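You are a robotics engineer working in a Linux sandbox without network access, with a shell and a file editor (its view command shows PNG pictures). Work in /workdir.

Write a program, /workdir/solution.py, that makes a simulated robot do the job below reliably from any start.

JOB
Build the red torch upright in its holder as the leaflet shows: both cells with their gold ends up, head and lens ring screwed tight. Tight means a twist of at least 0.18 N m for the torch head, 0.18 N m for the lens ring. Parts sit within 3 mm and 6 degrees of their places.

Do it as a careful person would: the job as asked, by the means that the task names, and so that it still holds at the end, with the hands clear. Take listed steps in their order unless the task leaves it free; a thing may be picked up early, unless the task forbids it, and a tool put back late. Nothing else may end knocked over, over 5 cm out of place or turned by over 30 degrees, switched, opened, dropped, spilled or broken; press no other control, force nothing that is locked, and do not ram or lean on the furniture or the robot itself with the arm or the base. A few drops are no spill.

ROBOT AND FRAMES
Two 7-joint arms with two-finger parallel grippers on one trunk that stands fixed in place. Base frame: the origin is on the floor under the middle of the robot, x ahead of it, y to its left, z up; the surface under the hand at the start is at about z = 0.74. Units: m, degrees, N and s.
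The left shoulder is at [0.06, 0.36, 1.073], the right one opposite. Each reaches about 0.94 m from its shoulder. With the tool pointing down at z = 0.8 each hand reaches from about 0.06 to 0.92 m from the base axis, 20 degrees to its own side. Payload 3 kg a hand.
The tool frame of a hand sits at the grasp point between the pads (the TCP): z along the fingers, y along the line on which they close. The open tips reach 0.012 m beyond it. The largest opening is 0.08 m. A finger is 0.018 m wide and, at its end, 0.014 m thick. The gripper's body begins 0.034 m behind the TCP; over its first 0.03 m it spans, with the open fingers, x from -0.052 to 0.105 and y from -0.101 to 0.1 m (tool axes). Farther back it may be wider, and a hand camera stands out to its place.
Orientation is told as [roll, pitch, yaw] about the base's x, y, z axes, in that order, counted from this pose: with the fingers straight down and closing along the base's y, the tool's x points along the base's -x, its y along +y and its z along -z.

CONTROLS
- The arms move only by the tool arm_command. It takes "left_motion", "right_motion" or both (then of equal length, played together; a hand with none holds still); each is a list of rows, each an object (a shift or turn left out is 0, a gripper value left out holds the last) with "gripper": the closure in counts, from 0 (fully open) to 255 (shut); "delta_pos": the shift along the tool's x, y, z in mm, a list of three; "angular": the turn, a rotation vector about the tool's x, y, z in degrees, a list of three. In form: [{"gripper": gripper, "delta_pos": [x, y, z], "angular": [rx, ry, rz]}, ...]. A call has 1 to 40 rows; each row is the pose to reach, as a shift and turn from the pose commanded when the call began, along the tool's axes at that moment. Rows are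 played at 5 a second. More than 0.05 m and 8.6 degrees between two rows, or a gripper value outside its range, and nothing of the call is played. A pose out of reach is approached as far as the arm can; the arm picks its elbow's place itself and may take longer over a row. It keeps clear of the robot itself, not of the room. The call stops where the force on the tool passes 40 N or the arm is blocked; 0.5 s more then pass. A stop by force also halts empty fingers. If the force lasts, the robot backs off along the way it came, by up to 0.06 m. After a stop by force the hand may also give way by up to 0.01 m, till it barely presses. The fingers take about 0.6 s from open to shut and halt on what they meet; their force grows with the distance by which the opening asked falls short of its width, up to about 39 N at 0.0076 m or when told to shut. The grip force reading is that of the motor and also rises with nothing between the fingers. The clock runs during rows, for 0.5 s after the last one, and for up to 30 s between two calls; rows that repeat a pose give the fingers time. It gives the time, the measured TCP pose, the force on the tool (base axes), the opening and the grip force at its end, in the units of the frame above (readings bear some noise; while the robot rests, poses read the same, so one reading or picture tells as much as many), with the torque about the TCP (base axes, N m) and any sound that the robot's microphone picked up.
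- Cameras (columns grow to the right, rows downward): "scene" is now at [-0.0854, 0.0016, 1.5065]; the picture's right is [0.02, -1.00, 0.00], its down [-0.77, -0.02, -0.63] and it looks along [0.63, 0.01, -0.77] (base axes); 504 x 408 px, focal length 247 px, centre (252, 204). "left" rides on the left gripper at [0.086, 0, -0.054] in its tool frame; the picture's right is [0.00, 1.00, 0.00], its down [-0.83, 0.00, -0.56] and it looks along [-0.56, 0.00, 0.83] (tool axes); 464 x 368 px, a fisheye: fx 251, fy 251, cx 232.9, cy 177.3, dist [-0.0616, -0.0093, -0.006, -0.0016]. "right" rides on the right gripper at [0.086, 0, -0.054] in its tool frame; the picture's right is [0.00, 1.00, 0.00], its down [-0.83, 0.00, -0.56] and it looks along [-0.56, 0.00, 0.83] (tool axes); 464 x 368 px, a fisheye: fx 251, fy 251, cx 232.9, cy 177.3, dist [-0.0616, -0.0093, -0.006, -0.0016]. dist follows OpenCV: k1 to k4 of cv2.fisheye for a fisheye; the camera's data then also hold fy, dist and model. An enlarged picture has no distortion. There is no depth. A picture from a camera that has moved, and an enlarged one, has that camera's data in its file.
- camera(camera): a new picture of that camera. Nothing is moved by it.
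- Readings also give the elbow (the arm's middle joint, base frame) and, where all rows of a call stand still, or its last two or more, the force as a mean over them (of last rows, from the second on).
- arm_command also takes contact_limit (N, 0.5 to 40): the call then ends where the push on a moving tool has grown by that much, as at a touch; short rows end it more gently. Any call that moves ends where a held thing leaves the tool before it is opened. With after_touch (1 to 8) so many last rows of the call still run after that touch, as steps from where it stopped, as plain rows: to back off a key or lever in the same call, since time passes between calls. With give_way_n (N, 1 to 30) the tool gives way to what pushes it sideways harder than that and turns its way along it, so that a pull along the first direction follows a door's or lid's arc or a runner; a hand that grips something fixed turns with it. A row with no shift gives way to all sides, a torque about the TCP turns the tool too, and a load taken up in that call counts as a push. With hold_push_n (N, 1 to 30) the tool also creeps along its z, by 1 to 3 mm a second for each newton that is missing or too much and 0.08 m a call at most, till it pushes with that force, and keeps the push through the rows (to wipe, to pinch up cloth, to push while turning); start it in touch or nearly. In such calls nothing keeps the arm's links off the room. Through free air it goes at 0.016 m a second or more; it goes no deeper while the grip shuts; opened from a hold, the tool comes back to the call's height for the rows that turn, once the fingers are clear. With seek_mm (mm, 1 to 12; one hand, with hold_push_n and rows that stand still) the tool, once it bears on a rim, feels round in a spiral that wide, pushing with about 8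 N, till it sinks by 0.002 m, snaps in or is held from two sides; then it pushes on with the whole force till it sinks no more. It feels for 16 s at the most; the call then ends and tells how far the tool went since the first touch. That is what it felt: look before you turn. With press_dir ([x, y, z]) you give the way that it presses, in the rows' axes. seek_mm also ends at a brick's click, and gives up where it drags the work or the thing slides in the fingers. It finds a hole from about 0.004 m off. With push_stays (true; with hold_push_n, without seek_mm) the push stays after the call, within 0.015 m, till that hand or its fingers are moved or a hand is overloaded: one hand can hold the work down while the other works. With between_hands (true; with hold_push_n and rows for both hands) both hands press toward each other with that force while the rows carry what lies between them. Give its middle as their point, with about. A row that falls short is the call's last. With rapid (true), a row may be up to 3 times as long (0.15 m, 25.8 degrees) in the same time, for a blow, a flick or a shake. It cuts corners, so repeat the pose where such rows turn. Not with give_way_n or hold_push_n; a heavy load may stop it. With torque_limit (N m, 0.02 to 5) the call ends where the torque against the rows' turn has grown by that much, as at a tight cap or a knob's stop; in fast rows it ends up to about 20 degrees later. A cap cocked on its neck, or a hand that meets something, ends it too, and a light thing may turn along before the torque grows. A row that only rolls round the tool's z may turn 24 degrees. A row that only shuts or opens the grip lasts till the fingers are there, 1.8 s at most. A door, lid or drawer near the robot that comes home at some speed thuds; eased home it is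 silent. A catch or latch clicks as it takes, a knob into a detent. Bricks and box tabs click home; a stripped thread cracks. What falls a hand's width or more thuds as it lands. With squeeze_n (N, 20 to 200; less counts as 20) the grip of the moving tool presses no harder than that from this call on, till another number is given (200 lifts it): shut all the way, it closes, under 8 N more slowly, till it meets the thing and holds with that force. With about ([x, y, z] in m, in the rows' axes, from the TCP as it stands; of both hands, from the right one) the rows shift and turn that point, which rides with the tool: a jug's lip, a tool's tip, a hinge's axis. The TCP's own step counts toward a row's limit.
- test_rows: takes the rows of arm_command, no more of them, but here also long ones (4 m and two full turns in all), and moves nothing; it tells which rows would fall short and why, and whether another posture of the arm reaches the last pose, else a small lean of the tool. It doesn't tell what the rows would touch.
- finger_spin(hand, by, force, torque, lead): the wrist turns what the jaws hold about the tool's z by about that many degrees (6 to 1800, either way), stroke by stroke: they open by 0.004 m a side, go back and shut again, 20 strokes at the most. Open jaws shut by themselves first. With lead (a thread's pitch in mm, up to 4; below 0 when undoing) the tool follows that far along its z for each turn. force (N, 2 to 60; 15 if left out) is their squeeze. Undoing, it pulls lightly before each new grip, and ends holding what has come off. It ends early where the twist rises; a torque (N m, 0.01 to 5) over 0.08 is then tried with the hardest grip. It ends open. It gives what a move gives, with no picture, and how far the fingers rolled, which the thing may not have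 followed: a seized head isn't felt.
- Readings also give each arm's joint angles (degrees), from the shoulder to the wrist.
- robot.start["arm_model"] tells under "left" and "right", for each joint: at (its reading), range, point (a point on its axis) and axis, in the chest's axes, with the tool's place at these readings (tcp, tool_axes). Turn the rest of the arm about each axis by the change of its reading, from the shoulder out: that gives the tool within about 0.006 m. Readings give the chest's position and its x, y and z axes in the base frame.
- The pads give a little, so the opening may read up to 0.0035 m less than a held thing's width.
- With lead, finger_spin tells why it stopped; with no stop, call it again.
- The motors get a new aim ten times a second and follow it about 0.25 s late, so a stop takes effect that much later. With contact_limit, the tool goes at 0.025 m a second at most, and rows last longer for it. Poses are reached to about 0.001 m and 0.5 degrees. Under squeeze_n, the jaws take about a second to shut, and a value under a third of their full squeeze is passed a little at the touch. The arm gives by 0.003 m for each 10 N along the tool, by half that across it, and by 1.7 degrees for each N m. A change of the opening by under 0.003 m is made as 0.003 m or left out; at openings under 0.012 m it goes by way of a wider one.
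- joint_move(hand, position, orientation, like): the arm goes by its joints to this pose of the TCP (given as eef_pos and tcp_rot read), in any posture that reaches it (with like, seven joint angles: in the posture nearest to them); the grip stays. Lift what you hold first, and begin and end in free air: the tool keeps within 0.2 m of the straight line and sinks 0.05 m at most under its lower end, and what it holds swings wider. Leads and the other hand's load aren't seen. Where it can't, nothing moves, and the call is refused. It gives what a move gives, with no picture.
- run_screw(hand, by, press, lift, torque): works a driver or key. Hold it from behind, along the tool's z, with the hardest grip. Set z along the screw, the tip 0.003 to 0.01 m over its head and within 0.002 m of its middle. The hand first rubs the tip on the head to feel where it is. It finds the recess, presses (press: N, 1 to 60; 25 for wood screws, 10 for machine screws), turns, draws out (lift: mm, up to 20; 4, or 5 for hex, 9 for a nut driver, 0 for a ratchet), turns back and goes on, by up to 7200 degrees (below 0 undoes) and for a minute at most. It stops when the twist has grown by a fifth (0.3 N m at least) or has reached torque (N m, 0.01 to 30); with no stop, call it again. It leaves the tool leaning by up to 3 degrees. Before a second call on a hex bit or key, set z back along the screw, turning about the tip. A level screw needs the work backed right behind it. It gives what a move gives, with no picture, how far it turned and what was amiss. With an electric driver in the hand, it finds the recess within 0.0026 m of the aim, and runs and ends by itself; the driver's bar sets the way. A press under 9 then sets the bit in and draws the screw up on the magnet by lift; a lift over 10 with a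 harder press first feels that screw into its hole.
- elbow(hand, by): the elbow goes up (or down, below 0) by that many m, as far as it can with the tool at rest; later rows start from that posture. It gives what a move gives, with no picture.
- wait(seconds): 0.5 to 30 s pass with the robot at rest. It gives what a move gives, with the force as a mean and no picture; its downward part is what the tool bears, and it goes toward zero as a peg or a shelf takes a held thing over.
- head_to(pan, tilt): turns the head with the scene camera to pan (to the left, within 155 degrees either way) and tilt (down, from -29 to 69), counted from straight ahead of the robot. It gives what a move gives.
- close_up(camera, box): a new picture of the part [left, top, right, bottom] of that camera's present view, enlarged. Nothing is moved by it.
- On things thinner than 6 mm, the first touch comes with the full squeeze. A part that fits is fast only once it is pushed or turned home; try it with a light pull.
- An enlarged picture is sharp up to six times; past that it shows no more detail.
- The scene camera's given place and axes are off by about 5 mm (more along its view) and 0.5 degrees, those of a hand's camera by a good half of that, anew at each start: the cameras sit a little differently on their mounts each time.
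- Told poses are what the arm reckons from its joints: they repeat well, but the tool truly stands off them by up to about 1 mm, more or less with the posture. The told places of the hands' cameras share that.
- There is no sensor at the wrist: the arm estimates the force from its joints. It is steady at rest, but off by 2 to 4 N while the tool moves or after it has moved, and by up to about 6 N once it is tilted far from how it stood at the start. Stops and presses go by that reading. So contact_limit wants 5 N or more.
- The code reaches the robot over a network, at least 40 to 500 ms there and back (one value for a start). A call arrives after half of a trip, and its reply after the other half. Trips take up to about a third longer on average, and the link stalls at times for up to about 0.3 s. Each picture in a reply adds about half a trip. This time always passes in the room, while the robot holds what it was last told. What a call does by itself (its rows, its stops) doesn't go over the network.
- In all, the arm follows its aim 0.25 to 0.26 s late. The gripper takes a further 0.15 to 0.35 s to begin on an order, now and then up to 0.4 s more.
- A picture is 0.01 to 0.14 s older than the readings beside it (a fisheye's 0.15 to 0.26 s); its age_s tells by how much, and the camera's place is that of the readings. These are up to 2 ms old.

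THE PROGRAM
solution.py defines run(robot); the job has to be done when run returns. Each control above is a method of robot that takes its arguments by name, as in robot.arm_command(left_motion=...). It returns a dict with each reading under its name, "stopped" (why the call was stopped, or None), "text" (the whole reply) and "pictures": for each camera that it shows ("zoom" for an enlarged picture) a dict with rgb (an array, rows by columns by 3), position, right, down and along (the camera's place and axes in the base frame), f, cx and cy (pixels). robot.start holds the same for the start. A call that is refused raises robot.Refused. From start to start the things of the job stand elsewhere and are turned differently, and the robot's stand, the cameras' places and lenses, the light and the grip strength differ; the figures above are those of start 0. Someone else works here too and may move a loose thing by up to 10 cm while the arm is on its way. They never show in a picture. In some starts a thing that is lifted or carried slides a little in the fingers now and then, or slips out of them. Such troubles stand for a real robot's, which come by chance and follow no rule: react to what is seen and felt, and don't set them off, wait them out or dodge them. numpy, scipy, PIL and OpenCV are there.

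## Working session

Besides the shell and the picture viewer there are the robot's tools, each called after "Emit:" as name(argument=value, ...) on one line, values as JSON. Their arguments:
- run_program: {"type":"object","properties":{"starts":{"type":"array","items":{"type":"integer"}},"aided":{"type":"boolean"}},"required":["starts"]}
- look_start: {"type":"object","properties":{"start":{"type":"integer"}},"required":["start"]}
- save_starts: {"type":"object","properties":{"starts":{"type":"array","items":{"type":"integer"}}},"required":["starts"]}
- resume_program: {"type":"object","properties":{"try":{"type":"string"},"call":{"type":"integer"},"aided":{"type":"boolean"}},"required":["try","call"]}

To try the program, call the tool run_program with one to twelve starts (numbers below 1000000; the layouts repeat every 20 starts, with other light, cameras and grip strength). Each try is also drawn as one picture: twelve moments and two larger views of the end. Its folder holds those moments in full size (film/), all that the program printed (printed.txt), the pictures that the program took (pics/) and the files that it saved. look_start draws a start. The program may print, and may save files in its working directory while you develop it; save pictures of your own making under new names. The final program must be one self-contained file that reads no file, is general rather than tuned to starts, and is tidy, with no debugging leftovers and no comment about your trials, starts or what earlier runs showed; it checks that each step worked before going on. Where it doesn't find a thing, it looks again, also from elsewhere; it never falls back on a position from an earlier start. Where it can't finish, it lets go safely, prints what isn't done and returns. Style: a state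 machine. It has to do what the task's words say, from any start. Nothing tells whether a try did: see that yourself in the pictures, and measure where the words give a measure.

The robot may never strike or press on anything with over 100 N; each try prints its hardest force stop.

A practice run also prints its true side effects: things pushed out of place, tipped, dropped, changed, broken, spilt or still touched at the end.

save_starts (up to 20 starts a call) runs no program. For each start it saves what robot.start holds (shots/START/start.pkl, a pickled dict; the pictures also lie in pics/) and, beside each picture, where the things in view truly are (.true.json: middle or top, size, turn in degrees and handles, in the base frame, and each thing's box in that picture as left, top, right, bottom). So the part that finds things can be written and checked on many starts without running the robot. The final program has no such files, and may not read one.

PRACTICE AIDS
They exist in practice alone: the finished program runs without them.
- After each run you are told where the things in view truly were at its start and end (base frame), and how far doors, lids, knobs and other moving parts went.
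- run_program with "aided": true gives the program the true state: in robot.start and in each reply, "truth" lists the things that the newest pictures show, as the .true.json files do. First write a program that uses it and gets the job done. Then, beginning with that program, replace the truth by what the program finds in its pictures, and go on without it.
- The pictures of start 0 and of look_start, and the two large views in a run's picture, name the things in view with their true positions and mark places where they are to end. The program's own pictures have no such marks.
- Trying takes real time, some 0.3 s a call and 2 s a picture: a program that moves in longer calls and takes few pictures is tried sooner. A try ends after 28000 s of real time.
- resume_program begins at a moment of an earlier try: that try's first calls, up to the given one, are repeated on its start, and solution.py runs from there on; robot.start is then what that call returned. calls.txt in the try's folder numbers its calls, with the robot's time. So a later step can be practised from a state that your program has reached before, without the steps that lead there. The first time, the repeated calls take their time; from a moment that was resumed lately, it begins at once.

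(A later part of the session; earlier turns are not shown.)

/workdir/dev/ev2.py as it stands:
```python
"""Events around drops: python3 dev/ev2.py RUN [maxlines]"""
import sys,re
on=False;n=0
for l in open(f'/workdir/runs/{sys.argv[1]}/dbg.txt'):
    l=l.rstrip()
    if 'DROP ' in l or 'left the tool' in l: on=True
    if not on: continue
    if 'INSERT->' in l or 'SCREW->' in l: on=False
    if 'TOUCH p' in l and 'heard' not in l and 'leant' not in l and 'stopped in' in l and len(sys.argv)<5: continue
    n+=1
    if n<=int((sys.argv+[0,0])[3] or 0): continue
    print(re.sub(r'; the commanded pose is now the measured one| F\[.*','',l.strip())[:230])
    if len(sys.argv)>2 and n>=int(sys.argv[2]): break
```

```bash
cd /workdir && cat src/c_arm.py src/d_room.py
```

```text
# ---------------------------------------------------------------------------------------------
# The arms
# ---------------------------------------------------------------------------------------------

FINGERS_DOWN = np.diag([-1.0, 1.0, -1.0])
FULL_GAP = 0.08
UPPER_ARM, FOREARM, FOREARM_CRANK = 0.3266, 0.3928, np.radians(12.1)
WRIST_BEHIND, WRIST_ASIDE, ELBOW_RADIUS = 0.2068, 0.088, 0.12
CAMERA_TILT = np.radians(34.25)
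CAMERA = Pose(np.array([0.086, 0.0, -0.054]), turn([0, -CAMERA_TILT, 0]) @ about_z(90))


@dataclass
class Stance:
    """A tool pose whose fingers close along a level line. The yaw is not wrapped, since the wrist has ends."""
    at: np.ndarray
    yaw: float = 0.0
    tilt: float = 0.0

    @property
    def pose(self):
        return Pose(np.array(self.at), about_z(self.yaw) @ turn([0, np.radians(self.tilt), 0]) @ FINGERS_DOWN)

    def shifted(self, shift):
        return Stance(self.at + shift, self.yaw, self.tilt)

    def at_height(self, z):
        return Stance(np.r_[self.at[:2], z], self.yaw, self.tilt)

    def above_table(self):
        """How far the hand keeps above the table, beyond a margin for the fingers and a larger one for the body."""
        return self.at[2] - TABLE_Z - hand_depth(round(self.tilt))

    def toward(self, other, step=0.045, turn_step=8.0):
        """Evenly spaced stances up to and with the other one."""
        way, yaw, tilt = other.at - self.at, other.yaw - self.yaw, other.tilt - self.tilt
        count = int(max(np.linalg.norm(way) / step, np.hypot(yaw, tilt) / turn_step)) + 1
        return [Stance(self.at + way * s, self.yaw + yaw * s, self.tilt + tilt * s)
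                for s in np.arange(1, count + 1) / count]


class Arm:
    """One arm with its gripper and camera. Its places are those in which its camera's pictures agree."""

    def __init__(self, robot, hand):
        self.robot, self.hand = robot, hand
        self.side = 1 if hand == 'left' else -1
        self.reply = robot.start
        self.shoulder = np.array(robot.start['chest position']) + robot.start['arm_model'][hand]['point'][0]
        self.offset = np.zeros(3)
        self.mount = np.zeros(6)
        self.table_colour = None
        self.holder = None
        self.settled = True
        self.lens = robot.start['pictures'][hand]

    def reading(self, name):
        return self.reply[f'{self.hand}_{name}']

    @property
    def gap(self):
        return self.reading('finger_gap')

    @property
    def tool(self):
        turned = Rotation.from_euler('xyz', self.reading('tcp_rot'), degrees=True).as_matrix()
        return Pose(self.reading('eef_pos') + self.offset, turned @ FINGERS_DOWN)

    @property
    def stance(self):
        tool = self.tool
        yaw = bearing(tool.axes[:, 1]) - 90
        by_wrist = bearing(tool.at - self.shoulder) + self.side * self.reading('joint angles')[6]
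        fingers = about_z(-yaw) @ tool.axis
        return Stance(tool.at, by_wrist + wrap(yaw - by_wrist), np.degrees(np.arctan2(-fingers[0], -fingers[2])))

    def forearm(self, stance, sway=0.0):
        """The forearm's frame in this stance: at the wrist, z toward the elbow, y toward the robot's middle.

        The elbow is at its highest, or swung outward from there by the slope sway.
        """
        tool, back = stance.pose, unit(self.shoulder + 0.4 * UP - stance.at)
        for _ in range(3):
            wrist = tool.along(-WRIST_BEHIND) + WRIST_ASIDE * square_to(back, tool.axis)
            way = self.shoulder - wrist
            span = np.linalg.norm(way)
            cosine = (span ** 2 + FOREARM ** 2 - UPPER_ARM ** 2) / (2 * span * FOREARM)
            bend = np.arccos(min(cosine, 1)) + FOREARM_CRANK
            back = np.cos(bend) * way / span + np.sin(bend) * square_to(UP + sway * self.side * LEFT, way / span)
        inboard = self.side * unit(np.cross(back, tool.axis))
        return Pose(wrist, np.c_[np.cross(inboard, back), inboard, back])

    def spare_reach(self, stance):
        """How much farther the arm could stretch, or cross the middle, in this stance; below 0 if it can't take it."""
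        tool, forearm = stance.pose, self.forearm(stance)
        yaw = self.side * (stance.yaw - bearing(stance.at - self.shoulder))
        swing = wrap(self.side * bearing(forearm.axis @ tool.axes) - yaw)
        straight = -forearm.axis @ tool.axis > np.cos(np.radians(14))
        if straight or abs(swing) > 80 or not -190 < yaw + swing < 100:
            return -1.0
        across = min(self.side * tool.at[1] + 0.19, self.side * forearm.at[1] + 0.11)
        return min(0.695 - np.linalg.norm(forearm.at - self.shoulder), across)

    def within_reach(self, stance):
        """The stance, drawn toward the shoulder as far as needed."""
        for _ in range(30):
            if -1 < self.spare_reach(stance) < 0.01:
                stance = stance.shifted(0.01 * unit((self.shoulder - stance.at) * [1, 1, 0]))
        return stance

    def rows(self, path):
        inverse = self.tool.inverse()
        steps = [inverse * stance.pose for stance in path]
        return [{'delta_pos': (step.at / MM).tolist(),
                 'angular': Rotation.from_matrix(step.axes).as_rotvec(degrees=True).tolist()} for step in steps]

    def command(self, rows, **options):
        self.reply, self.settled = self.robot.arm_command(**{f'{self.hand}_motion': rows}, **options), False
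        return self.reply['stopped']

    def follow(self, path, gap=None, **options):
        """Plays a list of closely spaced stances, leg by leg; gives the reason if it was stopped."""
        while path:
            start = self.stance
            count = next((i for i, stance in enumerate(path) if i == 40 or abs(stance.yaw - start.yaw) > 160
                          or i > 0 and abs(stance.tilt - start.tilt) > 30), len(path))
            rows, path = self.rows(path[:count]), path[count:]
            if gap is not None:
                rows[0]['gripper'] = counts(gap)
            if self.command(rows, **options):
                return self.reply['stopped']
            if not options:
                self.raise_elbow()
        return None

    def raise_elbow(self):
        """Brings the elbow back to its highest place if it has wandered off to a side."""
        aside = unit(np.cross(self.forearm(self.stance).at - self.shoulder, UP))
        if abs((self.reading('elbow') - self.shoulder) @ aside) > 0.075:
            self.reply = self.robot.elbow(hand=self.hand, by=0.1)

    def move(self, goal, step=0.045, **options):
        return self.follow(self.stance.toward(goal, step), **options)

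    def grip(self, gap, **options):
        return self.command([{'gripper': counts(gap)}], **options)

    def view(self, picture):
        view = View(picture, self.mount)
        self.offset = (view.told * CAMERA.inverse()).at - self.reading('eef_pos')
        view.tool = self.tool
        body = [box((0.02, 0.024), (y, y + 0.02), (-0.08, -0.034)) for y in np.arange(0, 0.11, 0.02)]
        for block in finger_blocks(self.gap) + body:
            for sign in (-1, 1):
                view.hidden |= view.outline(view.tool(block * [1, sign, 1]), 3)
        if self.table_colour is None:
            self.table_colour = view.table_colour()
        view.balance(self.table_colour)
        return view

    def settle(self):
        """Lets the arm come to rest, since a picture is older than the readings beside it."""
        if not self.settled:
            self.reply, self.settled = self.robot.wait(seconds=0.5), True

    def look(self):
        self.settle()
        return self.view(self.robot.camera(camera=self.hand)['pictures'][self.hand])

    def zoom(self, points, margin):
        """An enlarged picture that takes in the points with that margin around them."""
        self.settle()
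        wide = View(self.lens)
        wide.told = self.tool * CAMERA
        wide.remount(self.mount)
        points = np.atleast_2d(points)
        pixels = wide.project(points)
        spread = (wide.focal[0] * margin / np.linalg.norm(points - wide.eye, axis=1))[:, None]
        low, high = (pixels - spread).min(0), (pixels + spread).max(0)
        half = np.clip((high - low).max() / 2, 30, 170)
        middle = np.clip((low + high) / 2, half, wide.size - half)
        reply = self.robot.close_up(camera=self.hand, box=[int(v) for v in (*(middle - half), *(middle + half))])
        return self.view(reply['pictures']['zoom'])


def counts(gap):
    return int(round(255 * np.clip(1 - gap / FULL_GAP, 0, 1)))


def box(xs, ys, zs, spacing=np.inf):
    """A lattice of points that fills a box; its corners alone if no spacing is given."""
    lines = [np.linspace(low, high, 2 + int((high - low) / spacing)) for low, high in (xs, ys, zs)]
    return np.stack(np.meshgrid(*lines), axis=-1).reshape(-1, 3)


def finger_blocks(gap, spacing=np.inf):
    """The pad and the shank of the finger on the tool's +y side."""
    inner = gap / 2
    return [box((-0.010, 0.010), (inner, inner + 0.014), (-0.008, 0.012), spacing),
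            box((-0.011, 0.011), (inner + 0.006, inner + 0.021), (-0.018, -0.006), spacing),
            box((-0.012, 0.012), (inner + 0.010, inner + 0.028), (-0.034, -0.016), spacing)]


# ---------------------------------------------------------------------------------------------
# Keeping clear
# ---------------------------------------------------------------------------------------------

LEVELS = 86
CEILING = TABLE_Z + 0.34
CROSSING = TABLE_Z + 0.24
LOAD_HEIGHT = 0.07
MARGIN = 0.018
KIT_HEIGHT = 0.09
LEAFLET_HEIGHT = 0.275


def grid_index(points):
    index = np.rint((np.asarray(points)[..., :2] - GRID[0, 0, :2]) / CELL_SIZE).astype(int)
    return tuple(np.moveaxis(np.clip(index, 0, np.array(GRID.shape[:2]) - 1), -1, 0))


def chart(views, things):
    """Heights of all that is neither table nor one of the things.

    What reaches to the back of the table is taken to rise like a leaflet; left of the table is the wall.
    """
    free, covered, blocked = np.zeros((3, *GRID.shape[:2]), bool)
    for view in views:
        pixels = view.project(GRID)
        shown, table = view.shows(pixels), view.sample(view.bare_table(), pixels)
        outlines = sum(view.outline(thing.hull, 3) for thing in things)
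        explained = view.sample(outlines, pixels) > 0
        free |= shown & table
        covered |= shown & explained
        blocked |= shown & ~table & ~explained
    for thing in things:
        spread = 0.085 if thing.shape is HOLDER else thing.shape.radius + 8 * MM
        free |= np.linalg.norm((GRID - thing.middle)[..., :2], axis=-1) < spread
    free = (free | covered & ~blocked).astype(np.uint8)
    free = cv2.morphologyEx(free, cv2.MORPH_CLOSE, np.ones((3, 3)))
    _, labels, stats, _ = cv2.connectedComponentsWithStats(cv2.morphologyEx(free, cv2.MORPH_OPEN, np.ones((5, 5))))
    free = labels == 1 + stats[1:, cv2.CC_STAT_AREA].argmax()
    _, labels = cv2.connectedComponents((~free).astype(np.uint8))
    rows = np.arange(len(free))[:, None]
    last_free = np.maximum.accumulate(np.where(free, rows, -1), axis=0)
    rise = np.isin(labels, labels[-1]) * np.minimum(2.6 * (rows - last_free) * CELL_SIZE, LEAFLET_HEIGHT - KIT_HEIGHT)
    heights = np.select([clear_plastic(views), free, last_free < 0], [KIT_HEIGHT, 0, -TABLE_Z], KIT_HEIGHT + rise)
    heights[:, np.flatnonzero(free.any(axis=0))[-1]:] = np.inf
    return heights


def clear_plastic(views):
    """Mask of the place of the lantern's globe, which shows only by the blue cast that it gives the table."""
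    total, count = np.zeros((2, *GRID.shape[:2]))
    for view in views:
        cast, table = view.blue_cast()
        for height in (0.01, 0.03, 0.05, 0.07):
            pixels = view.project(GRID + height * UP)
            weight = view.shows(pixels) * view.sample(table, pixels)
            total += weight * view.sample(cast, pixels)
            count += weight
    mean = (cv2.GaussianBlur(total, (0, 0), 3) / (cv2.GaussianBlur(count, (0, 0), 3) + 2))[grid_index(WORK_AREA)]
    return (mean.max() > 0.009) & (np.linalg.norm(GRID - WORK_AREA[mean.argmax()], axis=-1) < 0.042)


class Room:
    """The clearance at any point, from a chart of heights and the things that stand among them."""

    def __init__(self, heights, things):
        self.wall = GRID[0, np.isinf(heights[0]).argmax(), 1]
        blocks = [thing.hull for thing in things if thing.shape is not HOLDER]
        for holder in (thing for thing in things if thing.shape is HOLDER):
            blocks += [holder.hull[holder.hull[:, 2] > TABLE_Z + 0.02], holder.pose(HOLDER_PLATE)]
        for points in blocks:
            cells = np.rint((points[:, 1::-1] - GRID[0, 0, 1::-1]) / CELL_SIZE * 8).astype(np.int32)
            mask = cv2.fillConvexPoly(np.zeros(heights.shape, np.uint8), cv2.convexHull(cells), 1, shift=3)
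            heights = np.maximum(heights, mask * (points[:, 2].max() - TABLE_Z))
        self.space = np.empty((LEVELS, *heights.shape), np.float32)
        below = np.inf
        for level in range(LEVELS):
            open_here = (heights <= level * CELL_SIZE).astype(np.uint8)
            beside = np.maximum(cv2.distanceTransform(open_here, cv2.DIST_L2, 5) - 0.5, 0) * CELL_SIZE
            self.space[level] = below = np.minimum(beside, below + CELL_SIZE)

    def clearance(self, points):
        levels = np.clip((points[:, 2] - TABLE_Z) // CELL_SIZE, 0, LEVELS - 1).astype(int)
        return float(self.space[(levels, *grid_index(points))].min())

    def around(self, arm, stance, gap, load=None):
        """The least clearance of the hand, the forearm and a load that is given as points in the tool's frame."""
        tool, forearm = stance.pose, arm.forearm(stance)(FOREARM_BODY)
        if stance.above_table() < 0 or forearm[:, 2].min() < TABLE_Z:
            return 0.0
        points = [tool(hand_points(round(gap, 3))), forearm] + ([] if load is None else [tool(load)])
        return self.clearance(np.vstack(points))

    def elbow_risk(self, arm, stance):
        """A cost for the room that the arm lacks if its elbow swings out, as it may when the hand is tilted."""
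        forearm = arm.forearm(stance, min(abs(stance.tilt) / 50, 0.4))
        into_wall = max(forearm.along(FOREARM)[1] + ELBOW_RADIUS - self.wall, 0)
        return np.exp(-self.clearance(forearm(FOREARM_BODY)) / 0.01) + into_wall / 0.05

    def route(self, arm, start, goal, gap, load=None):
        """Stances that lead to the goal over all that is in the way, like a string drawn tight.

        The hand rises before it crosses, and a load passes over any small part, since those may have been moved.
        """
        line = [start] + start.toward(goal, 0.03)
        heights = np.maximum([stance.at[2] for stance in line], min(goal.at[2], CROSSING))
        for i, stance in enumerate(line):
            underside = np.inf if load is None else stance.at_height(heights[i]).pose(load)[:, 2].min()
            heights[i] += max(0, TABLE_Z + LOAD_HEIGHT - underside)
            while heights[i] < CEILING and self.around(arm, stance.at_height(heights[i]), gap, load) < MARGIN:
                heights[i] += 5 * MM
        for _ in range(len(line) ** 2):
            heights[1:-1] = np.maximum(heights[1:-1], (heights[:-2] + heights[2:]) / 2)
        line = [stance.at_height(z) for stance, z in zip(line, heights)]
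        path = start.toward(line[0], 0.02) + line[:1] if heights[0] > start.at[2] else []
        for here, there in zip(line, line[1:]):
            path += here.toward(there)
        return path + (line[-1:] + line[-1].toward(goal, 0.02) if heights[-1] > goal.at[2] + 1e-6 else [])


HOLDER_PLATE = box((-0.05, 0.04), (-0.068, 0.068), (0, 0.010))
BALL = unit(box((-1, 1), (-1, 1), (-1, 1), 0.6))
FOREARM_BODY = np.vstack([[0, y, z] + 0.056 * BALL for y, z in ((0, 0), (0.08, 0), (0.08, 0.06), (0.075, 0.12),
                                                                (0.05, 0.18), (0.01, 0.24), (0, 0.30))])
HAND_BODY = np.vstack([box((-0.022, 0.022), (-0.102, 0.102), (-0.10, -0.034), 0.012),
                       box((-0.052, -0.028), (-0.018, 0.018), (-0.08, -0.04), 0.012),
                       box((0.075, 0.113), (-0.016, 0.016), (-0.082, -0.044), 0.012),
                       box((0.022, 0.075), (-0.016, 0.016), (-0.10, -0.06), 0.012),
                       box((-0.04, 0.04), (-0.10, 0.10), (-0.145, -0.105), 0.02),
                       box((-0.046, 0.046), (-0.046, 0.046), (-0.27, -0.105), 0.025)])


@lru_cache(maxsize=None)
def hand_points(gap):
    finger = np.vstack(finger_blocks(gap, 0.007))
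    return np.vstack([HAND_BODY, finger, finger * [1, -1, 1]])


@lru_cache(maxsize=None)
def hand_depth(tilt):
    """The least height of the grasp point above the table at this tilt."""
    tool = Stance(np.zeros(3), 0, tilt).pose
    return max(1.5 * MM - tool(hand_points(0))[:, 2].min(), 6 * MM - tool(HAND_BODY)[:, 2].min())
```

```bash
cd /workdir && cat src/b_vision.py
```

```text
# ---------------------------------------------------------------------------------------------
# Seeing
# ---------------------------------------------------------------------------------------------

TABLE_TINT = np.array([0.88, 1.0, 0.86])
CELL_SIZE = 4 * MM
GRID = np.stack(np.meshgrid(np.arange(0.2, 1.1, CELL_SIZE), np.arange(-0.7, 0.85, CELL_SIZE), [TABLE_Z],
                            indexing='ij'), axis=-1)[:, :, 0]
WORK_AREA = GRID[25:190, 50:310].reshape(-1, 3)


def ramp(x, zero, one):
    return np.clip((x - zero) / (one - zero), 0, 1)


def colour_shares(image):
    """How well each pixel of a balanced image fits each of the named colours, from 0 to 1."""
    logs = np.log(image + 0.08)
    a, b, value = logs[..., 0] - logs[..., 1], logs[..., 2] - logs[..., 1], image.max(axis=-1)
    table = ramp(np.hypot(a + 0.12, b + 0.14), 0.13, 0.07) * ramp(value, 0.4, 0.55) * ramp(value, 1.55, 1.35)
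    red = ramp(a, 0.15, 0.5) * ramp(b, -0.5, -0.3)
    gold = ramp(b, -0.25, -0.5) * ramp(a, -0.15, -0.05) * ramp(a, 0.5, 0.35)
    blue = ramp(b - a, 0.12, 0.3)
    black = ramp(value, 0.55, 0.38) * (1 - blue)
    light = np.maximum(ramp(a, -0.1, -0.04) * ramp(value, 0.6, 0.9), ramp(value, 1.2, 1.4)) * (1 - red) * (1 - gold)
    return np.dstack([table, red, gold, blue, black, light, 0.3 + 0.7 * light]).astype(np.float32)


def edge_cues(image):
    """For each of the named colours, a measure that rises across an edge into that colour."""
    cues = colour_shares(image)
    cues[..., LIGHT] = 2 * image.min(axis=-1)
    cues[..., BLACK] = -np.log(image.max(axis=-1) + 0.05)
    cues[..., CHROME] = 2 * cues[..., BLACK]
    return cues


class View:
    """A picture with its camera. mount is the camera's shift and turn from where the robot says it is."""

    def __init__(self, picture, mount=np.zeros(6)):
        u, _, vt = np.linalg.svd(np.c_[picture['right'], picture['down'], picture['along']])
        self.told = Pose(np.array(picture['position'], float), u @ vt)
        self.focal = np.array([picture['f'], picture.get('fy') or picture['f']])
        self.middle = np.array([picture['cx'], picture['cy']]) - 0.5
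        self.lens = picture['dist'] if picture.get('model') == 'fisheye' else None
        self.image = cv2.GaussianBlur(picture['rgb'].astype(np.float32), (0, 0), 0.8)
        self.size = np.array(self.image.shape[1::-1])
        self.hidden = np.zeros(self.image.shape[:2], np.uint8)
        self.remount(mount)

    def remount(self, mount):
        self.camera = self.told * Pose(mount[:3], turn(mount[3:]))
        self.eye = self.camera.at

    def balance(self, table_colour):
        self.image *= (TABLE_TINT / table_colour).astype(np.float32)
        self.shares, self.cues = colour_shares(self.image), edge_cues(self.image)

    def table_colour(self):
        pixels = self.project(GRID[50:140, 100:260].reshape(-1, 3))
        return np.median(self.sample(self.image, pixels[self.shows(pixels)]), axis=0)

    def bare_table(self):
        """Mask of the open table."""
        _, labels, stats, _ = cv2.connectedComponentsWithStats((self.shares[..., TABLE] > 0.5).astype(np.uint8))
        return (labels > 0) & (stats[labels, cv2.CC_STAT_AREA] > 1500)

    def blue_cast(self):
        """How much bluer than usual the table shows at each pixel, and the mask of where it shows."""
        table = cv2.erode((self.shares[..., TABLE] > 0.5).astype(np.float32), np.ones((3, 3)))
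        cast = np.log(self.image + 0.08) @ np.float32([-0.4, -0.6, 1])
        usual = cv2.GaussianBlur(cast * table, (0, 0), 20) / (cv2.GaussianBlur(table, (0, 0), 20) + 1e-6)
        return np.clip(cast - usual, -0.05, 0.05), table

    def project(self, points):
        d = (points - self.eye) @ self.camera.axes
        if self.lens is None:
            return self.middle + self.focal * d[..., :2] / np.maximum(d[..., 2:], MM)
        r = np.linalg.norm(d[..., :2], axis=-1, keepdims=True) + 1e-12
        angle = np.minimum(np.arctan2(r, d[..., 2:]), 1.3)
        angle = angle * np.polyval([*self.lens[::-1], 1], angle ** 2)
        return self.middle + self.focal * angle * d[..., :2] / r

    def sample(self, layer, pixels):
        column, row = np.moveaxis(np.clip(np.rint(pixels), 0, self.size - 1).astype(int), -1, 0)
        return layer[row, column]

    def shows(self, pixels):
        inside = ((pixels > 1) & (pixels < self.size - 2)).all(axis=-1)
        if self.lens is not None:
            inside &= np.linalg.norm(pixels - self.middle, axis=-1) < 0.92 * self.focal[0]
        return inside & (self.sample(self.hidden, pixels) == 0)

    def outline(self, points, grow=0):
        """Mask of the pixels that the convex hull of the points covers."""
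        mask = np.zeros_like(self.hidden)
        hull = cv2.convexHull(np.clip(np.rint(self.project(points)), -5000, 5000).astype(np.int32))
        cv2.fillConvexPoly(mask, hull, 1)
        return cv2.polylines(mask, [hull], True, 1, 2 * grow + 1)

    def lacks(self, thing):
        """Whether the picture shows bare table where the thing was."""
        rays = unit(thing.middle + box(*[(-1, 1)] * 3, 0.34) * thing.shape.radius - self.eye)
        colours = thing.shape.cast(thing.pose.inverse()(self.eye), rays @ thing.pose.axes)[1]
        pixels = self.project(self.eye + rays[(colours != NOTHING) & (colours < CHROME)])
        pixels = pixels[self.shows(pixels)]
        return len(pixels) > 20 and self.sample(self.shares, pixels)[:, TABLE].mean() > 0.75

    def match(self, shape, middles, axes, on_table=True):
        """How well the shape fits the picture at each middle and axis (0 to 1), and how much of it is in view."""
        toward = unit(self.eye - middles)
        cosine = (toward * axes).sum(1)
        slants = (np.rint(np.degrees(np.arccos(np.clip(cosine, -1, 1))) / 6) * 6).astype(int)
        first = unit(toward - cosine[:, None] * axes + 1e-9)
        frames = np.stack([first, np.cross(axes, first), axes], axis=1)
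        fit, seen = np.zeros((2, len(middles)))
        for slant in np.unique(slants):
            which = slants == slant
            on, colours, around = shape.template(slant)
            pixels = self.project((np.vstack([on, around]) - shape.height / 2 * UP) @ frames[which]
                                  + middles[which, None])
            shown = self.shows(pixels)
            shares = self.sample(self.shares, pixels) * shown[..., None]
            body, rim = np.arange(len(on)), np.arange(len(on), pixels.shape[1])
            parts = [(body[colours == c], c) for c in np.unique(colours)]
            weights = np.array([shown[:, points].sum(1) for points, _ in parts])
            means = np.array([shares[:, points, c].sum(1) for points, c in parts]) / np.maximum(weights, 1)
            inside = np.exp((np.sqrt(weights) * np.log(0.03 + means)).sum(0) / np.maximum(np.sqrt(weights).sum(0), 1))
            clear = (shares[:, rim, TABLE].sum(1) + 1) / (shown[:, rim].sum(1) + 2)
            fit[which], seen[which] = inside * (clear if on_table else 1), shown.mean(1)
        return fit, seen


def match(views, shape, middles, axes):
    """The fit of a shape over all views that show most of it; 0 where none does."""
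    fits, seen = np.moveaxis([view.match(shape, middles, axes) for view in views], 1, 0)
    weights = ramp(seen, 0.5, 0.9)
    mean = (fits * weights).sum(0) / np.maximum(weights.sum(0), 1)
    return (mean + (fits * weights).max(0)) / 2


def search(views, shape, spots, leans=(0,), headings=range(0, 360, 30)):
    """The best places of a shape among the spots, at each of the leans; the best first."""
    found = []
    for lean in leans:
        middles = spots + shape.rise[lean] * UP
        busy = np.zeros(len(spots), bool)
        for view in views:
            wall = middles + 0.8 * shape.radius * unit((view.eye - middles) * [1, 1, 0])
            for pixels in (view.project(middles), view.project(wall)):
                busy |= view.shows(pixels) & (view.sample(view.shares, pixels)[:, TABLE] < 0.5)
        middles, turns = middles[busy], headings if lean % 180 else [0]
        fits = np.array([match(views, shape, middles, np.tile(shape.resting(UP, lean, heading).axis, (len(middles), 1)))
                         for heading in turns])
        while fits.size and fits.max() > 0.15:
            heading, best = np.unravel_index(fits.argmax(), fits.shape)
            found.append((fits.max(), shape.resting(middles[best], lean, turns[heading])))
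            fits[:, np.linalg.norm(middles - middles[best], axis=1) < 25 * MM] = 0
    return sorted(found, key=score, reverse=True)


def likeness(sides, rise):
    """How well the rise of the cues across each edge point suits the colours that belong at its sides."""
    known, rows = sides != NOTHING, np.arange(len(sides))
    into = [sign * rise[:, rows, sides[:, i]] for i, sign in enumerate((-1, 1))]
    return sum(known[:, i] * ramp(np.where(sides[:, i] == CHROME, np.abs(into[i]), into[i]), 0.05, 0.4)
               for i in range(2)) / known.sum(1)


def best_shifts(view, edges, pose, shifts, count=1):
    """The shifted poses, well apart, at which the edges find the most of the right contrast; with that contrast."""
    points = pose(edges.points)
    across = 0.8 * MM * unit(np.cross(points - view.eye, edges.tangents @ pose.axes.T))
    before, after = (view.project(points + s * across + shifts[:, None]) for s in (-1, 1))
    rise = view.sample(view.cues, after) - view.sample(view.cues, before)
    contrast = (likeness(edges.sides, rise) * view.shows(after)).mean(1)
    best = []
    for _ in range(count):
        shift = shifts[contrast.argmax()]
        best.append((contrast.max(), Pose(pose.at + shift, pose.axes)))
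        contrast[np.linalg.norm(shifts - shift, axis=1) < 3.5 * MM] = 0
    return best


def plane(first, second, reach, spacing=MM):
    """A square lattice of shifts along two directions."""
    steps = np.arange(-round(reach / spacing), round(reach / spacing) + 1) * spacing
    return (steps[:, None, None] * first + steps[:, None] * second).reshape(-1, 3)


def find_edges(view, edges, pose, reach):
    """Looks up to reach pixels across each edge point; gives the pixels, the normals and which were found."""
    points, tangents = pose(edges.points), edges.tangents @ pose.axes.T
    pixels = view.project(points)
    normals = unit(view.project(points + 0.1 * MM * unit(np.cross(points - view.eye, tangents))) - pixels)
    offsets = np.arange(-np.ceil(reach) - 3, np.ceil(reach) + 3.1, 0.5)
    line = (pixels + offsets[:, None, None] * normals).astype(np.float32)
    colours = cv2.remap(view.image, line[..., 0], line[..., 1], cv2.INTER_LINEAR, borderMode=cv2.BORDER_REPLICATE)
    cues = edge_cues(colours)
    likely = likeness(edges.sides, cues[10:] - cues[:-10])
    slope = np.linalg.norm(colours[6:-2] - colours[2:-6], axis=-1)
    before, here, after = slope[:-2], slope[1:-1], slope[2:]
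    offsets = offsets[5:-5]
    merit = (here >= before) & (here > after) & (here > 0.06) & (likely > 0.3)
    merit = merit * likely * np.sqrt(here) * np.exp(-0.5 * (offsets[:, None] / reach) ** 2)
    best = merit.argmax(0), np.arange(len(points))
    bend = np.minimum(before[best] - 2 * here[best] + after[best], -1e-6)
    offset = offsets[best[0]] + 0.5 * np.clip(0.5 * (before[best] - after[best]) / bend, -1, 1)
    return pixels + offset[:, None] * normals, normals, (merit[best] > 0) & view.shows(pixels)


def fit_pose(view, edges_from, pose, frame, sigma, reaches=(1.5, 0.8, 0.5)):
    """Moves a pose onto the edges in the picture, by shifts and turns in frame with the given spreads.

    Gives the share of its edge points in view that then lie on an edge, and the new pose.
    """
    start = frame.inverse() * pose
    per_mm = view.focal[0] * MM / np.linalg.norm(pose.at - view.eye)

    def moved(x):
        return frame * Pose(x[:3], turn(x[3:])) * start

    def misses(x):
        return ((view.project(moved(x)(edges.points)) - pixels) * normals).sum(1)[found]

    x = np.zeros(6)
    for reach in reaches:
        edges = edges_from(moved(x).inverse()(view.eye))
        pixels, normals, found = find_edges(view, edges, moved(x), max(reach * per_mm, 2))
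        x = least_squares(misses, x, max(0.4 * reach * per_mm, 1), sigma)
    in_view = view.shows(view.project(moved(x)(edges.points))).sum()
    return (np.abs(misses(x)) < max(0.5 * per_mm, 1.2)).sum() / max(in_view, 50), moved(x)


def fit_resting(view, shape, pose):
    """Fits a part that rests on the table close to the pose, at about the same lean."""
    sigma, reaches = np.array([3 * MM, 3 * MM, 0.01 * MM, 1e-4, 1e-4, 1e-4]), (1.5, 0.8, 0.5)
    if 3 < pose.lean < 177:
        propped = 4 if shape is BARREL else 1
        sigma[2:], reaches = (propped * MM, propped * 0.04, propped * 0.04, 0.2), (3.0, 2.0) + reaches
    elif shape is BARREL:
        sigma[2:], reaches = (MM, 0.01, 0.01, 0.2), (3.0,) + reaches
    return fit_pose(view, shape.edges, pose, Pose(pose.along(shape.height / 2)), sigma, reaches)


def fit_on_table(view, shape, pose, reach):
    """Fits a part that rests on the table within reach of the pose; a standing barrel may be turned any way."""
    edges = shape.edges(pose.inverse()(view.eye))
    starts = [start for _, start in best_shifts(view, edges, pose, plane(AHEAD, LEFT, reach), 2)]
    if shape is BARREL and not 3 < pose.lean < 177:
        starts = [starts[0] * Pose(np.zeros(3), about_z(a)) for a in range(0, 60, 15)]
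    return max((fit_resting(view, shape, start) for start in starts), key=score)


def fit_askew(view, shape, poses):
    """Fits a part that is propped up or caught at a slant, from those of the poses that suit the picture best."""
    shifts = plane(AHEAD, LEFT, 12 * MM, 1.5 * MM)
    starts = sorted((best_shifts(view, shape.edges(pose.inverse()(view.eye)), pose, shifts)[0] for pose in poses),
                    key=score)
    sigma = np.array([3 * MM, 3 * MM, 2 * MM, 0.08, 0.08, 0.2])
    return max((fit_pose(view, shape.edges, pose, Pose(pose.along(shape.height / 2)), sigma, (2.5, 1.5, 0.8, 0.5))
                for _, pose in starts[-4:]), key=score)


def identify(view, thing):
    """Fits a part near its place in whichever of its rests suits the close picture best; its own wins a tie.

    If none suits well, the part may lie on the edge of something. Wrong colours count against the share.
    """
    shape, guesses = thing.shape, [(0, thing.pose)]
    shifts = plane(AHEAD, LEFT, shape.height / 8 + 12 * MM, 1.5 * MM)
    for lean in shape.rests:
        poses = [shape.resting(thing.middle, lean, bearing(thing.pose.axis) + heading)
                 for heading in range(0, 360, 10 if lean % 180 else 360)]
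        tries = [best_shifts(view, shape.edges(pose.inverse()(view.eye)), pose, shifts)[0] for pose in poses]
        guesses += sorted(tries, key=score, reverse=True)[:3] + tries[:1] * (len(tries) > 1)

    def colours(pose):
        return match([view], shape, pose.along(shape.height / 2)[None], pose.axis[None])[0]

    def rating(fit):
        share, pose = fit
        contrast = best_shifts(view, shape.edges(pose.inverse()(view.eye), True), pose, np.zeros((1, 3)))[0][0]
        return colours(pose) * contrast * share ** 0.5 * (1.1 if pose.axis @ thing.pose.axis > 0.8 else 1)

    share, pose = max((fit_on_table(view, shape, pose, 2 * MM) for _, pose in guesses), key=rating)
    if share < 0.55:
        tipped = [shape.resting(pose.along(shape.height / 2), lean, heading) for lean in range(8, 180, 8)
                  for heading in range(0, 360, 15)]
        propped = fit_askew(view, shape, [other for other in tipped if other.axis @ pose.axis > 0.91])
        if propped[0] > 1.25 * share:
            share, pose = propped
    return share * min(2 * colours(pose), 1) ** 0.5, pose


def fit_in_hand(view, shape, held):
    """Fits a part between the pads, where it can slide and swing in their plane; the pose is in the tool's frame."""
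    tool = view.tool
    sigma = np.array([4 * MM, 0.7 * MM, 4 * MM, 0.005, 0.1, 0.002])
    shifts = plane(tool.axes[:, 0], tool.axis, 16 * MM)
    swung = [tool * Pose(np.zeros(3), turn(np.radians(a) * LEFT)) * held for a in range(-30, 31, 6)]
    slid = sorted((best_shifts(view, shape.edges(pose.inverse()(view.eye)), pose, shifts)[0] for pose in swung),
                  key=score)
    unmoved, *others = (fit_pose(view, shape.edges, start, tool, sigma)
                        for start in [tool * held] + [pose for _, pose in slid[-3:]])
    moved = max(others, key=score)
    share, pose = moved if moved[0] > 1.15 * unmoved[0] else unmoved
    return share, tool.inverse() * pose


def fit_in_torch(view, step, pose):
    """Fits a part that is near its place in the torch, by those of its edges that lie above the mouth."""
    def edges_from(eye):
        edges = step.shape.edges(eye)
        return edges[edges.points[:, 2] > step.shows_from]

    top = Pose(pose.along(step.shape.height))
    sigma = np.array([2 * MM, 2 * MM, 3 * MM, 0.03, 0.03, 1e-4])
    edges = edges_from(pose.inverse()(view.eye))
    starts = [best_shifts(view, edges, Pose(pose.at + rise * UP), plane(AHEAD, LEFT, 4 * MM))[0]
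              for rise in np.arange(0, 13 * MM, 2 * MM)]
    return max((fit_pose(view, edges_from, start, top, sigma) for start in (pose, max(starts, key=score)[1])),
               key=score)


def fit_caught(view, step, holder):
    """Fits a part that has caught in the mouth, upright or at a slant."""
    heights = np.linspace(max(step.seat, step.mouth - 0.02), step.mouth, 3)
    slants = [np.eye(3)] + [about_z(heading) @ turn(np.radians(lean) * LEFT)
                            for lean in (7, 14, 21) for heading in range(0, 360, 20)]
    return fit_askew(view, step.shape, [Pose(holder.along(height), axes) for height in heights for axes in slants])


def holder_edges(eye):
    """The top faces of the holder's six walls and its two bolts. Two of the walls face along x."""
    inner, top, lip, outer, half = 17.8 * MM, 34 * MM, 32 * MM, 26.1 * MM, 11.6 * MM
    wall = [([outer, -half, top], [outer, half, top]), ([inner, 0.577 * inner, lip], [inner, -0.577 * inner, lip]),
            ([outer, half, top], [21 * MM, half, top]), ([21 * MM, -half, top], [outer, -half, top])]
    lines = [along_line(about_z(a) @ start, about_z(a) @ end, 1.5 * MM) for a in range(0, 360, 60)
             for start, end in wall]
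    a = np.linspace(0, 2 * np.pi, 20, endpoint=False)
    for y in (-57 * MM, 57 * MM):
        lines.append((np.c_[4.6 * MM * np.cos(a), y + 4.6 * MM * np.sin(a), 0 * a + 6 * MM],
                      np.c_[-np.sin(a), np.cos(a), 0 * a]))
    points, tangents = (np.vstack(part) for part in zip(*lines))
    return Edges(points, tangents, np.tile([LIGHT, NOTHING], (len(points), 1)))


def fit_holder(view, guess, yaws=range(-90, 90, 6)):
    edges, shifts = holder_edges(None), plane(AHEAD, LEFT, 14 * MM)
    _, pose = max((best_shifts(view, edges, Pose(guess.at, about_z(yaw)), shifts)[0] for yaw in yaws), key=score)
    return fit_pose(view, holder_edges, pose, pose, np.array([5 * MM] * 3 + [0.01, 0.01, 0.1]))


def calibrate(views, guess):
    """The camera's mount and the holder's pose from several views of the holder, and how well they agree."""
    edges, sightings = holder_edges(None), []
    for view in views:
        share, pose = fit_holder(view, guess, bearing(guess.axes[:, 0]) + np.array([-3, 0, 3]))
        if share > 0.45:
            sightings.append((view, *find_edges(view, edges, pose, 2.5)))
            guess = Pose(np.r_[pose.at[:2], TABLE_Z], about_z(bearing(pose.axes[:, 0])))
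    if len(sightings) < 3:
        return None

    def holder(x):
        return guess * Pose(x[6:9], turn(x[9] * UP))

    def misses(x):
        result = []
        for view, pixels, normals, found in sightings:
            view.remount(x[:6])
            result.append(((view.project(holder(x)(edges.points)) - pixels) * normals).sum(1)[found])
        return np.concatenate(result)

    x = np.zeros(10)
    sigma = np.array([2 * MM] * 3 + [0.004] * 3 + [0.02, 0.02, 0.1 * MM, 0.1])
    for scale in (60, 15, 5, 2, 1):
        x = least_squares(misses, x, scale, sigma)
    return x[:6], holder(x), np.median(np.abs(misses(x)))
```

```bash
cd /workdir && python3 dev/ev2.py 026_start2 | cut -c1-260 | head -90
```

```text
DROP barrel OVER [-3. -0. -7.]
55 102s CHECK->RETRIEVE  share 0.04 off [ 4.1  1.  12.3] tilt [ 0. -0.]
57 108s RETRIEVE->GRASP  share 0.59 at [ 0.009 -0.     0.01 ] lean 22
67 123s CHECK->RETRIEVE  share 0.09 off [ 3.8  3.8 13. ] tilt [-0.7 -0. ]
69 129s RETRIEVE->GRASP  share 0.44 at [ 0.004 -0.004  0.013] lean 22
79 144s CHECK->RETRIEVE  share 0.09 off [-3.8 -2.3 12.6] tilt [ 0.2 -0. ]
81 150s RETRIEVE->GRASP  share 0.44 at [ 0.008 -0.001  0.014] lean 21
91 164s CHECK->RETRIEVE  share 0.06 off [ 5.1 -3.6 11.2] tilt [0.8 0. ]
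93 170s RETRIEVE->GRASP  share 0.57 at [ 0.004 -0.003  0.012] lean 20
103 185s CHECK->RETRIEVE  share 0.10 off [-3.9 -1.1 12.7] tilt [ 0.3 -0.1]
105 191s RETRIEVE->GRASP  share 0.44 at [0.006 0.    0.02 ] lean 22
115 205s CHECK->RETRIEVE  share 0.06 off [ 4.4  3.9 10.5] tilt [ 0.4 -0.2]
117 211s RETRIEVE->GRASP  share 0.50 at [ 0.004 -0.003  0.013] lean 21
127 225s CHECK->RETRIEVE  share 0.09 off [-3.6 -2.4 12.4] tilt [ 0.3 -0.1]
129 231s RETRIEVE->GRASP  share 0.44 at [ 0.007 -0.     0.015] lean 21
139 245s CHECK->RETRIEVE  share 0.05 off [ 4.2 -3.8 12.3] tilt [0.6 0.1]
141 251s RETRIEVE->GRASP  share 0.51 at [ 0.003 -0.004  0.013] lean 21
151 266s CHECK->RETRIEVE  share 0.09 off [ 0.  -1.1 10.7] tilt [0.1 0. ]
153 271s RETRIEVE->GRASP  share 0.43 at [ 0.006 -0.     0.02 ] lean 21
163 286s CHECK->RETRIEVE  share 0.05 off [ 3.9  3.  12.6] tilt [0.2 0.2]
165 292s RETRIEVE->GRASP  share 0.52 at [ 0.004 -0.004  0.013] lean 20
175 306s CHECK->RETRIEVE  share 0.10 off [-1.  -2.8 10.8] tilt [ 0.1 -0.1]
177 312s RETRIEVE->GRASP  share 0.47 at [ 0.007 -0.     0.016] lean 21
187 327s CHECK->RETRIEVE  share 0.05 off [ 3.2 -3.6 12.8] tilt [-1.4  0.5]
188 327s RETRIEVE->SEARCH  share 0.35 at [ 0.001 -0.001  0.023] lean 20
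stock - [] + ['barrel [ 0.495 -0.11   0.761]']
192 334s SEARCH->PLAN  <barrel [ 0.495 -0.11   0.761] 92 0.89>
truth [('barrel', [0.496, -0.112, 0.757], 91)]
193 344s PLAN->APPROACH barrel right at [ 0.4806 -0.1443  0.7629] yaw 68 tilt 0 clear 8 spare 294
197 349s APPROACH->GRASP  share 0.66 moved 7.9 lean 91
201 359s GRASP->SET_DOWN gap 0.0321 held [-104.6    0.6    5.4] ax [57.3 -0.1] share 0.86
208 372s SET_DOWN->PLAN  to [ 0.39  -0.151  0.845] yaw 122 tilt 90 lean 1
208 372s PLAN->APPROACH barrel right at [ 0.3921 -0.1563  0.862 ] yaw 22 tilt 0 clear 91 spare 312
215 381s APPROACH->GRASP  share 0.77 moved 1.8 lean 0
219 391s GRASP->CARRY gap 0.0326 held [ -0.2   0.9 122.5] ax [-0.  -0.4] share 0.68
224 403s INSERT->CHECK  slide [-0.2 -0.   0.1] [-0.  0. -0.] 0.64 z 9.4
DROP cell OVER [ 3. -0. -1.]
[255 462s arm_command] heard: thud p[0.5324, 0.0287, 0.9532]
[257 464s wait] heard: thud p[0.5324, 0.0294, 0.9785]
258 464s CHECK->RETRIEVE  share 0.80 off [ 0.  -0.  -1.1] tilt [-0.3  0.4]
259 464s RETRIEVE->SEARCH  share 0.26 at [-0.02   0.014  0.145] lean 3
stock - ['mirror cup [0.487 0.091 0.758]'] + []
stock - [] + ['mirror cup [0.493 0.356 0.757]']
300 541s SEARCH->GIVE_UP  <mirror cup [ 0.847 -0.342  0.76 ] 42 0.47> <mirror cup [ 0.317 -0.471  0.757] 58 0.06> <mirror cup [0.762 0.259 0.757] 57 0.28> <mirror cup [ 0.687 -0.016  0.757] 57 0.28> <mirror cup [0.702 0.021 0.757]
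truth [('d cell', [0.53, 0.03, 0.803], 0), ('d cell', [0.309, -0.018, 0.025], 0)]
301 552s GIVE_UP->END
```

```bash
cd /workdir && cat dev/x_over.py; cat dev/ev2.py; cat dev/ev3.py; ls runs/026_start9; ls runs/026_start9/pics | wc -l
```

```text
_carry=Job.carry; _D={}
def _dropping(self):
    if 'rng' not in _D:
        _D['rng']=rng=np.random.default_rng(int(self.robot.start['pictures']['left']['rgb'].sum()))
        _D['over']=set(rng.choice([0,1,2,3,4,5,6],3,replace=False).tolist()); _D['ring']=True; _say('DROPS',_D['over'])
    rng=_D['rng']; arm=self.arm; s=arm.stance
    if self.shape is RING and _D['ring']:
        _D['ring']=False; ahead=bearing(s.at-arm.shoulder); room=self.room(); t=84; h=.07
        for goal in (Stance(s.at+h*UP,ahead-90*arm.side,t),Stance(s.at+h*UP,s.yaw,t),Stance(s.at+.13*UP,s.yaw,s.tilt)):
            if all(room.around(arm,b.at_height(goal.at[2]),self.opening)>15*MM and arm.spare_reach(b)>0 for b in s.toward(goal)) and room.elbow_risk(arm,goal)<.3: break
        s=s.at_height(goal.at[2]); arm.move(s); arm.follow(s.toward(goal,0.01))
        _say(f'DROP {self.shape.name} h {h:.3f} tilt {goal.tilt:.0f}')
        r=self.lost(); arm.move(arm.stance.shifted(.06*UP)); return r
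    r=_carry(self)
    if r is State.INSERT and self.index in _D['over']:
        _D['over'].discard(self.index); d=np.r_[rng.normal(0,1.5*MM,2),-rng.uniform(0,.02)]
        arm.move(arm.stance.shifted(d)); _say(f'DROP {self.shape.name} OVER {(d*1e3).round()}')
        return self.lost()
    return r
Job.carry=_dropping
_search=Job.search
def _searching(self):
    r=_search(self)
    _say('   truth',[(t['name'][-6:],np.round(t['centre'],3).tolist(),round(t.get('tilt') or 0)) for t in CTX['truth'] or [] if self.shape.name in t['name']])
    return r
Job.search=_searching
"""Events around drops: python3 dev/ev2.py RUN [maxlines]"""
import sys,re
on=False;n=0
for l in open(f'/workdir/runs/{sys.argv[1]}/dbg.txt'):
    l=l.rstrip()
    if 'DROP ' in l or 'left the tool' in l: on=True
    if not on: continue
    if 'INSERT->' in l or 'SCREW->' in l: on=False
    if 'TOUCH p' in l and 'heard' not in l and 'leant' not in l and 'stopped in' in l and len(sys.argv)<5: continue
    n+=1
    if n<=int((sys.argv+[0,0])[3] or 0): continue
    print(re.sub(r'; the commanded pose is now the measured one| F\[.*','',l.strip())[:230])
    if len(sys.argv)>2 and n>=int(sys.argv[2]): break
"""One line per run: python3 dev/ev3.py 022"""
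import sys,glob,re
for f in sorted(glob.glob(f'/workdir/runs/{sys.argv[1]}*/dbg.txt'),key=lambda f:int(re.search(r'start(\d+)',f)[1])):
    out=[]; part=''
    for l in open(f):
        n=(re.match(r'\s*\[?(\d+)',l) or ['',''])[1]
        if m:=re.search(r'PLAN->APPROACH (.*?) (left|right).*tilt (-?\d+) clear (-?\d+)',l):
            part=m[1][:4]
            if int(m[4])<8: out.append(f'({part} clear {m[4]})')
        elif m:=re.match(r'DROP (\w{4})',l): out.append(f'|DROP {m[1]}')
        elif 'left the tool' in l: out.append(f'|SLIP@{n} {part}')
        elif m:=re.search(r'SEARCH->(\w+)(.*)',l):
            k=re.findall(r'<(\w{4}).*?\] +(\d+) ([\d.]+)>',m[2]); out.append('found['+','.join(f'{a}{b}' for a,b,c in k if float(c)>.5)+f']/{len(k)}'+('' if m[1]=='PLAN' else 'GIVEUP'))
        elif m:=re.search(r'SET_DOWN->PLAN.*tilt (-?\d+) lean (\d+)',l): out.append(f'set {part}{m[2]}')
        elif m:=re.search(r'APPROACH->(PLAN|SEARCH) +(?:share ([\d.]+) moved ([\d.]+) lean (\d+))?',l): out.append(f'A>{m[1][0]}@{n}({part} {m[2]} {m[3]} {m[4]})' if m[2] else f'A>moved@{n}')
        elif m:=re.search(r'(GRASP->SEARCH|INSERT->SE\w+|CHECK->(?!PLAN|FINISH)\w+|CARRY->SET_DOWN|PLAN->GIVE_UP|PLAN->SEARCH|SURVEY->GIVE_UP|CALIBRATE->GIVE_UP)',l): out.append(f'{m[1]}@{n}')
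        elif 'INSERT->' in l and l.count('slide')>1: out.append(f'nudge{l.count("slide")-1}@{n}')
        elif 'CALIBRATE->PLAN' in l and 'missing []' not in l: out.append(re.search(r'missing \[.*?\]',l)[0])
        if m:=re.search(r'leant|out of reach|other arm|blocked|crack|cocked|passed 40',l): out.append(f'!{m[0]}@{n}')
        for a,b in re.findall(r'slide \[(.*?)\] \[(.*?)\]',l):
            if max(abs(float(x)) for x in (a+' '+b).split())>3: out.append(f'slide@{n}[{a}][{b}]')
    print(f.split('/')[-2][4:],re.sub(' +',' ',' '.join(out)))
calls.txt
dbg.txt
film.png
printed.txt
solution.py
0ls: cannot access 'runs/026_start9/pics': No such file or directory
```

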